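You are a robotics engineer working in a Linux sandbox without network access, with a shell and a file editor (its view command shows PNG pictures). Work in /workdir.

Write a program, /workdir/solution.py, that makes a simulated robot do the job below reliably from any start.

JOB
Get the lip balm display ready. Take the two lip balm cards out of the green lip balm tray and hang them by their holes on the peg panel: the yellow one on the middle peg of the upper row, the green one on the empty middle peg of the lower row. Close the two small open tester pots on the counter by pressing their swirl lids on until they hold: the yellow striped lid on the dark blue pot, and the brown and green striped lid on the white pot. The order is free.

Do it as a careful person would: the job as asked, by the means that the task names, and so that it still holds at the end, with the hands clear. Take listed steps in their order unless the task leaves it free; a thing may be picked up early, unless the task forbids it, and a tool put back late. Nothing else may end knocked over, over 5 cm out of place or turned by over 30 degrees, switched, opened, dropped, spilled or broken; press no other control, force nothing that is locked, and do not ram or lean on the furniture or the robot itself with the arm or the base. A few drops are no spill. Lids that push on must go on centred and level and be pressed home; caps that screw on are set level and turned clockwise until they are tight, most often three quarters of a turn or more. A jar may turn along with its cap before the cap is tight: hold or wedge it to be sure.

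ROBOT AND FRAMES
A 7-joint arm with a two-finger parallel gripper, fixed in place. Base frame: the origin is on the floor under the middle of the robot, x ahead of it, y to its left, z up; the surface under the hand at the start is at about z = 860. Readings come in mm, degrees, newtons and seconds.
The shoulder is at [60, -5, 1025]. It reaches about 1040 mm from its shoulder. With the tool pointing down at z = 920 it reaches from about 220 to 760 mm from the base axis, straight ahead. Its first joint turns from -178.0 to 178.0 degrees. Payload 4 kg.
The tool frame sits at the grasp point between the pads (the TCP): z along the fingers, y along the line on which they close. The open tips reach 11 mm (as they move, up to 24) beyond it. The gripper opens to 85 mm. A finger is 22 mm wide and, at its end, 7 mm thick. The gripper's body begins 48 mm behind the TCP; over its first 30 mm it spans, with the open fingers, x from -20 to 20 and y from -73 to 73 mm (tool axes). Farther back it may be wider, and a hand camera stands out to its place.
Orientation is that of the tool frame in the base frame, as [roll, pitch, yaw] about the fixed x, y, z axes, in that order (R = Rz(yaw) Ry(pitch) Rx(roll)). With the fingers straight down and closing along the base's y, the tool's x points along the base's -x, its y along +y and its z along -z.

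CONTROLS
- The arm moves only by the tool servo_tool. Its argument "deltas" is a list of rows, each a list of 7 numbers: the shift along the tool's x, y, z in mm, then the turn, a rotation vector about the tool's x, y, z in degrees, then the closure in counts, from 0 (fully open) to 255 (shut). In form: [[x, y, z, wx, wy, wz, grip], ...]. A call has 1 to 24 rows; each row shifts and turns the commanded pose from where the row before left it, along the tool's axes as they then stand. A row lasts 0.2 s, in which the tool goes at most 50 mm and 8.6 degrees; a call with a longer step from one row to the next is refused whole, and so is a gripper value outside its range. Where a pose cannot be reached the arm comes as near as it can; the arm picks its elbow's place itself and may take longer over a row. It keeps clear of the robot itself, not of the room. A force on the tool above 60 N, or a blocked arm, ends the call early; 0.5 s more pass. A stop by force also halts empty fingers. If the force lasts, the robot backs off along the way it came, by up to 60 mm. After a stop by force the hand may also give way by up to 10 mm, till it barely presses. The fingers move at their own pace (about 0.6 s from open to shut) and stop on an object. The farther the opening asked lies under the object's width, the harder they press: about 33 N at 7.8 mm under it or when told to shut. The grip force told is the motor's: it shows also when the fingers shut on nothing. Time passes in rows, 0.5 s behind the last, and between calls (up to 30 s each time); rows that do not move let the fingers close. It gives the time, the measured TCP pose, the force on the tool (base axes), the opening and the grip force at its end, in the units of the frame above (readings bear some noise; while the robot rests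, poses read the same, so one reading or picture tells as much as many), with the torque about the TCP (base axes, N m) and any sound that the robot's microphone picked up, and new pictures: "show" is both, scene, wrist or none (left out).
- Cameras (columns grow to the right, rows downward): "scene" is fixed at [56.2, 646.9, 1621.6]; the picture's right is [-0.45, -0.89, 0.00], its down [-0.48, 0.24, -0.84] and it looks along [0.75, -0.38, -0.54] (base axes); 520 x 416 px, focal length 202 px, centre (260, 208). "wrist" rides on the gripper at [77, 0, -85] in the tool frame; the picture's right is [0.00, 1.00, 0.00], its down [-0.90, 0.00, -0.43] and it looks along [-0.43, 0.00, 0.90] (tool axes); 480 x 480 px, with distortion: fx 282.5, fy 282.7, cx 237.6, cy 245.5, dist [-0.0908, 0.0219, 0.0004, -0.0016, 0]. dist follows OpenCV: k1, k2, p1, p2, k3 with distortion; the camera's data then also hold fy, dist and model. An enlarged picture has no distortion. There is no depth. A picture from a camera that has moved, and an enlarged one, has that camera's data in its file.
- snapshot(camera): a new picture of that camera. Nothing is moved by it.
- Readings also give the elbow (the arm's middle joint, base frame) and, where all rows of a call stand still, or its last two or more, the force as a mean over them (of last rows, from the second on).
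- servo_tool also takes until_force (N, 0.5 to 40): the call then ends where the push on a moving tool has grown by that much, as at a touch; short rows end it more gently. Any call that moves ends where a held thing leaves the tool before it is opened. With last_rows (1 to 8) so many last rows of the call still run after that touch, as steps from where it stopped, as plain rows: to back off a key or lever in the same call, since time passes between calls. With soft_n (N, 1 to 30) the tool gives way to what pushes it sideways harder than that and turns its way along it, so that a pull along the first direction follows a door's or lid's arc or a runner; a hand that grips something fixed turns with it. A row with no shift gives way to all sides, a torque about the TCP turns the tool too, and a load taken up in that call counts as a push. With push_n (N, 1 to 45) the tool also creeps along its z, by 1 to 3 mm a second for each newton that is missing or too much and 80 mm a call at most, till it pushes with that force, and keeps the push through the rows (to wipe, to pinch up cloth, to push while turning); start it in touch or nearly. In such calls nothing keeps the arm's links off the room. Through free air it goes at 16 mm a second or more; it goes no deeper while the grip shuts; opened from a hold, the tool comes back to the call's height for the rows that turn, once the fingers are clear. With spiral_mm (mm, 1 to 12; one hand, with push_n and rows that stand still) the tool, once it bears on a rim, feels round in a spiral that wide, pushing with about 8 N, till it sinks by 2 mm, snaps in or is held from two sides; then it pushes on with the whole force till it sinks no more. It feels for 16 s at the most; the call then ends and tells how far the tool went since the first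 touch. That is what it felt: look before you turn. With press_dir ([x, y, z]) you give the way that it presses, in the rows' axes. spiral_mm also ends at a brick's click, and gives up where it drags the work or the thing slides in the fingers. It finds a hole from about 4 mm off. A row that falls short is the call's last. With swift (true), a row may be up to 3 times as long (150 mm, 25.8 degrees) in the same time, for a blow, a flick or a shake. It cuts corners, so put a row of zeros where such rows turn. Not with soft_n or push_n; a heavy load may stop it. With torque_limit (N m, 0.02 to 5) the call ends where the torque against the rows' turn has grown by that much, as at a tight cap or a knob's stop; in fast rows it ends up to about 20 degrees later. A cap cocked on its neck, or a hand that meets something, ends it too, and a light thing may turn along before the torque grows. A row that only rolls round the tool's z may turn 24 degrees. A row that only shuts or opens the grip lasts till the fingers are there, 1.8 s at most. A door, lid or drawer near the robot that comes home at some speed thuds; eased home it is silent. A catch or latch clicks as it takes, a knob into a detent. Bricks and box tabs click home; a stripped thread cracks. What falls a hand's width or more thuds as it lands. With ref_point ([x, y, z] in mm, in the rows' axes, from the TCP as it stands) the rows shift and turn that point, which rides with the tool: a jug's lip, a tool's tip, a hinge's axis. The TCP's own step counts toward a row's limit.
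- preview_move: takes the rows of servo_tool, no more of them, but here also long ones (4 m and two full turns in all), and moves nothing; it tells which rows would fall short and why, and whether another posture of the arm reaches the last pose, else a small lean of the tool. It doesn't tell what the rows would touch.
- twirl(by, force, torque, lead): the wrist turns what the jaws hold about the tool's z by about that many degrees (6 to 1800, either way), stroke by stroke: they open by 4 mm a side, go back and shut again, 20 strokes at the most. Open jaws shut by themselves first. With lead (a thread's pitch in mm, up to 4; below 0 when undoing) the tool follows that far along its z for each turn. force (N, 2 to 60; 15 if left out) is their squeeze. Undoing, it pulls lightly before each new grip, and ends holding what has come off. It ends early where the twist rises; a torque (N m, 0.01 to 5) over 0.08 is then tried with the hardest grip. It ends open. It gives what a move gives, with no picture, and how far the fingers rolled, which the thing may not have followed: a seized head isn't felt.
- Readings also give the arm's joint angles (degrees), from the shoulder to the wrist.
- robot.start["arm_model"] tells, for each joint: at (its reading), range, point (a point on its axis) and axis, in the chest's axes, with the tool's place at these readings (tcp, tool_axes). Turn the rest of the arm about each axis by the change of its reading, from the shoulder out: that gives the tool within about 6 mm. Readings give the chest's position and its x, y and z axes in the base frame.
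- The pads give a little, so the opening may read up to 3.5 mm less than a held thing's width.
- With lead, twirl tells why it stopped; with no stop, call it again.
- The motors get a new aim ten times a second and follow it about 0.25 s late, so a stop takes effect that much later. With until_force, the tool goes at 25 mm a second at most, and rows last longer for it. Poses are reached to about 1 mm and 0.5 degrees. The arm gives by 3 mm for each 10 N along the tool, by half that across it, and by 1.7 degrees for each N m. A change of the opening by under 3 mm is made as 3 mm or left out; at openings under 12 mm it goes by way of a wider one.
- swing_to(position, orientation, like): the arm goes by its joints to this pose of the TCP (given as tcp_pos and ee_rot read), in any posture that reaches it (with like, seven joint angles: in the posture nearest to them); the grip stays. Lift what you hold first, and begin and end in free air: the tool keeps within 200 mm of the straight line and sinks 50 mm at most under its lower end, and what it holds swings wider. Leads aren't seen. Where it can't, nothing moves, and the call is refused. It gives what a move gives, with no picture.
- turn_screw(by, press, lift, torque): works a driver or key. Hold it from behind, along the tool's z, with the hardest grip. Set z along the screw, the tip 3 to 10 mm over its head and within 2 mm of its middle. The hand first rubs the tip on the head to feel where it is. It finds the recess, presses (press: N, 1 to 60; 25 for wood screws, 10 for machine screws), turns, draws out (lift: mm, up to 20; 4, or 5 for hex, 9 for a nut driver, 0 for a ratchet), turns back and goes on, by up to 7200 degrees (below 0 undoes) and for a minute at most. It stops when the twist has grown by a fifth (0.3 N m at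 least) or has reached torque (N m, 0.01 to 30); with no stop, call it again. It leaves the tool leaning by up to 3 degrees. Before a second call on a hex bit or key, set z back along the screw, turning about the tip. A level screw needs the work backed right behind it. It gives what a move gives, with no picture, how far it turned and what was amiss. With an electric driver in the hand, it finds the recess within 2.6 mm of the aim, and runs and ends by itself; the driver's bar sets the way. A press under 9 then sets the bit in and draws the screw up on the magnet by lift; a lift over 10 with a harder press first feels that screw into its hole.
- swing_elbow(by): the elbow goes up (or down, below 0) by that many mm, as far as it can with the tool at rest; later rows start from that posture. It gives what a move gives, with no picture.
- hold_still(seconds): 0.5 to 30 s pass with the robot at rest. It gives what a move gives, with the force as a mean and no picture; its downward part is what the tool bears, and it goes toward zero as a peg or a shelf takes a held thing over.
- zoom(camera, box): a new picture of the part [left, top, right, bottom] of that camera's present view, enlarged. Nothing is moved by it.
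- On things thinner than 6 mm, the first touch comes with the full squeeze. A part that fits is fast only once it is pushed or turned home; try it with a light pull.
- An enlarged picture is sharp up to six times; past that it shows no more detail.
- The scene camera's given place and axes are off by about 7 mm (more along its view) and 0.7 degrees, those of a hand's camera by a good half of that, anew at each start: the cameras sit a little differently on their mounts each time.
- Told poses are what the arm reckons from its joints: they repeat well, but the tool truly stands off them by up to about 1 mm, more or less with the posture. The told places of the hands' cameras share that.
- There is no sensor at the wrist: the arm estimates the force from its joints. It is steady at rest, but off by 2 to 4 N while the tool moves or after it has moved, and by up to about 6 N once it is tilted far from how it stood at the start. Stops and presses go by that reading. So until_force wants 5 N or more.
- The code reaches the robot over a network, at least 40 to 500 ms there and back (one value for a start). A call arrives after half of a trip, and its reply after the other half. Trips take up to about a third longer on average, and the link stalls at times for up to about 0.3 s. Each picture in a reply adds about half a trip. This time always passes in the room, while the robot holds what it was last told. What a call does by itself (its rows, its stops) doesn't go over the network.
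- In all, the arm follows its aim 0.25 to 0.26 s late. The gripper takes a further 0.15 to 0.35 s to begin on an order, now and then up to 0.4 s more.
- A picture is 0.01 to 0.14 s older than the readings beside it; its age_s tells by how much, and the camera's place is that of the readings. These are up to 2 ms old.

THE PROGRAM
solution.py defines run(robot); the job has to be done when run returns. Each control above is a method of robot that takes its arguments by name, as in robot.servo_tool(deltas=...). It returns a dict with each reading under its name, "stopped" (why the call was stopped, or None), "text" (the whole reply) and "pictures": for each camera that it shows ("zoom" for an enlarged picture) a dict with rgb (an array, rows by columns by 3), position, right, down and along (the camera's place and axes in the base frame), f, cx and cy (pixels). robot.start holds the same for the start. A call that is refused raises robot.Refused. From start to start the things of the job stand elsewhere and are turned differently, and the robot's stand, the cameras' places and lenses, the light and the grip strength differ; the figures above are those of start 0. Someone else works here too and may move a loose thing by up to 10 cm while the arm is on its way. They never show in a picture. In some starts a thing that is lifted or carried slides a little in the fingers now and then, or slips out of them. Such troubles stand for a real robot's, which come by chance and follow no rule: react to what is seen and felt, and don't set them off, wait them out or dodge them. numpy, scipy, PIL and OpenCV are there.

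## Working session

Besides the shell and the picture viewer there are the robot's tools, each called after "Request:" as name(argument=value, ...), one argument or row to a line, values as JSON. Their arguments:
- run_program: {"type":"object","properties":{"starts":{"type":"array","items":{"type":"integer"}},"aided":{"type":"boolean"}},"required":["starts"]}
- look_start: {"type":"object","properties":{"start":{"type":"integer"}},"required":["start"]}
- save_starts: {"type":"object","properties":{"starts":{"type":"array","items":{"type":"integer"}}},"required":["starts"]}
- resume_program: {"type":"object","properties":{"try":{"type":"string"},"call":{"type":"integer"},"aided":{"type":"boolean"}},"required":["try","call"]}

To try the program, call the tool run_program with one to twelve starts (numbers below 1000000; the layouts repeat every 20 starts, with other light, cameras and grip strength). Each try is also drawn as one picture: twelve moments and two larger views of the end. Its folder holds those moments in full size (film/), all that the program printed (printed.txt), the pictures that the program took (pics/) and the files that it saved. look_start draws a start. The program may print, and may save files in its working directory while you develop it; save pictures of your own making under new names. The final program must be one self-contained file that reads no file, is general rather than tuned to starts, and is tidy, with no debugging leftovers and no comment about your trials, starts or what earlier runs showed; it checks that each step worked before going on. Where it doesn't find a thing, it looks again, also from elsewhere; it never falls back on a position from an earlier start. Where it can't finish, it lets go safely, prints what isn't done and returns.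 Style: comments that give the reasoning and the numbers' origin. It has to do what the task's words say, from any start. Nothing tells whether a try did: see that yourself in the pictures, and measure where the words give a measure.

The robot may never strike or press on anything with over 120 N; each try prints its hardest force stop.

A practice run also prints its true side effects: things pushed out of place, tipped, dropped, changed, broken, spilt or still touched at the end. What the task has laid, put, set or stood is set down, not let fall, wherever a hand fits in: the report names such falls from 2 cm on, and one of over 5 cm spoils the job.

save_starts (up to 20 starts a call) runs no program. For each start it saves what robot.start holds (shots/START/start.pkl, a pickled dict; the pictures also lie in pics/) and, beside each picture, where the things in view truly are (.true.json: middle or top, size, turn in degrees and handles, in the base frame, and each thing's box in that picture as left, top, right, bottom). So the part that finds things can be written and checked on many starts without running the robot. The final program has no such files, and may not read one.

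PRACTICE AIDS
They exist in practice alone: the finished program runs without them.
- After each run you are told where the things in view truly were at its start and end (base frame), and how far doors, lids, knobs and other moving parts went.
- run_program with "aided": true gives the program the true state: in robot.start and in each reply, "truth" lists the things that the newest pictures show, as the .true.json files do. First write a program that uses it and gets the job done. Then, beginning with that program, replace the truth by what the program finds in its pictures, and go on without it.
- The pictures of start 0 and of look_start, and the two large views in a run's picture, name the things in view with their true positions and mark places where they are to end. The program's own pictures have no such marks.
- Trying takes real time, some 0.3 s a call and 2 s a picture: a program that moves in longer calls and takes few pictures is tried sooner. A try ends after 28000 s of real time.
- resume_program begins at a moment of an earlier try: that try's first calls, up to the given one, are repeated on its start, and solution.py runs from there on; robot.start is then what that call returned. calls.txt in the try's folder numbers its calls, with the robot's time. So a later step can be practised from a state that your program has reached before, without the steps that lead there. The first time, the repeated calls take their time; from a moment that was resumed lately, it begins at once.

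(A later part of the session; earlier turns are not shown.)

Request:
resume_program(
  try="087_start300",
  call=129,
)

```text
start 300: the program ran to its end; ended at 194 s after 0 calls; force stops 1, the hardest at 60 N; side effects: tester/cap is still touched; picture: runs/090_start300/film.png
truly, at the start (base frame, mm): lemon lip balm middle [490.0, 385.0, 880.0], turned -89.0 degrees; upper middle peg top [868.0, 160.0, 1360.0], turned -90.0 degrees; mint lip balm middle [490.0, 283.0, 880.0], turned -89.0 degrees; lower middle peg top [845.0, 160.0, 1180.0], turned -90.0 degrees; lemon lip balm tester middle [348.0, 312.0, 866.0], turned -24.0 degrees; mint lip balm tester middle [265.0, 88.0, 866.0], turned -31.0 degrees; price checker switch middle [456.0, -112.0, 899.0], turned to 12.0 degrees (shut -12.0, open 12.0); void key middle [456.0, -190.0, 898.0], slid to -0.0 (shut 0.0, open 3.0); clear key middle [456.0, -250.0, 898.0], slid to -0.0 (shut 0.0, open 3.0); mint swirl lid middle [310.0, 0.0, 873.0], turned -90.0 degrees; returns bin middle [720.0, 108.0, 902.0], turned -90.0 degrees; mint lip balm middle [864.0, -60.0, 1307.0], turned -90.0 degrees; label printer lid middle [648.0, -450.0, 950.0], turned to -0.0 degrees (shut 0.0, open 110.0); lip balm tray middle [490.0, 278.0, 890.0], turned -90.0 degrees
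truly, at the end (base frame, mm): lemon lip balm middle [832.0, 160.0, 1307.0], turned -91.0 degrees; upper middle peg top [868.0, 160.0, 1360.0], turned -90.0 degrees; mint lip balm middle [832.0, 160.0, 1127.0], turned -91.0 degrees; lower middle peg top [845.0, 160.0, 1180.0], turned -90.0 degrees; mint lip balm tester middle [267.0, 90.0, 866.0], turned -18.0 degrees; mint swirl lid middle [266.0, 88.0, 887.0], turned -67.0 degrees; lemon swirl lid middle [347.0, 313.0, 883.0], turned -70.0 degrees; lip balm tray middle [490.0, 278.0, 890.0], turned -90.0 degrees; second stock chest drawer middle [494.0, 290.0, 608.0], slid to 0.0 (shut 0.0, open 615.0)
truly, parts that move: price checker switch turns from -12 (shut) to 12 (open) degrees: 12 at the start, 12 to 12 on the way, 12 at the end; void key slides from 0 (shut) to 3 (open) mm: -0 at the start, -0 to -0 on the way, -0 at the end; clear key slides from 0 (shut) to 3 (open) mm: -0 at the start, -0 to -0 on the way, -0 at the end; label printer lid turns from 0 (shut) to 110 (open) degrees: -0 at the start, -0 to -0 on the way, -0 at the end; second stock chest drawer slides from 0 (shut) to 615 (open) mm: 0 at the start, 0 to 0 on the way, 0 at the end
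{'time_s': 193.7, 'tcp_pos': [265.1, 87.6, 899.5], 'ft_force': [0.7, 1.2, 1.5], 'grip_width': 32.5, 'stopped': 'stopped in row 4: the force on the tool passed its limit at 60 N (the readings are from after the stop); the commanded pose is now the measured one', 'heard': None}
```

```bash
cd /workdir && cp old/final_087.py solution.py && md5sum solution.py runs/087_start318/solution.py && wc -l solution.py && tail -22 solution.py
```

```text
6148747bb066af89dae7b4a5de5584fe  solution.py
6148747bb066af89dae7b4a5de5584fe  runs/087_start318/solution.py
1653 solution.py
        except (Failed, arm.robot.Refused) as failure:
            print(f"work place: {failure}")
    return None


def run(robot):
    arm = Arm(robot)
    station = look_around(arm)
    if not station:
        print("Nothing is done: the work place was not made out.")
        return
    hanger, closer = CardHanger(station), PotCloser(station)
    # The upper card goes first, so that nothing is carried over the lower one.
    steps = [("hang the yellow card", hanger.hang, (YELLOW_CARD,)),
             ("hang the green card", hanger.hang, (GREEN_CARD,)),
             ("close the dark blue pot", closer.close, (YELLOW_LID, BLUE_POT)),
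             ("close the white pot", closer.close, (GREEN_LID, WHITE_POT))]
    for name, step, things in steps:
        failure = attempt(station, step, things)
        print(f"Not done: {name} ({failure})." if failure else f"Done: {name}.")
    with suppress(Failed):
        arm.travel(around_base(0, 400, 1200, 22))
```

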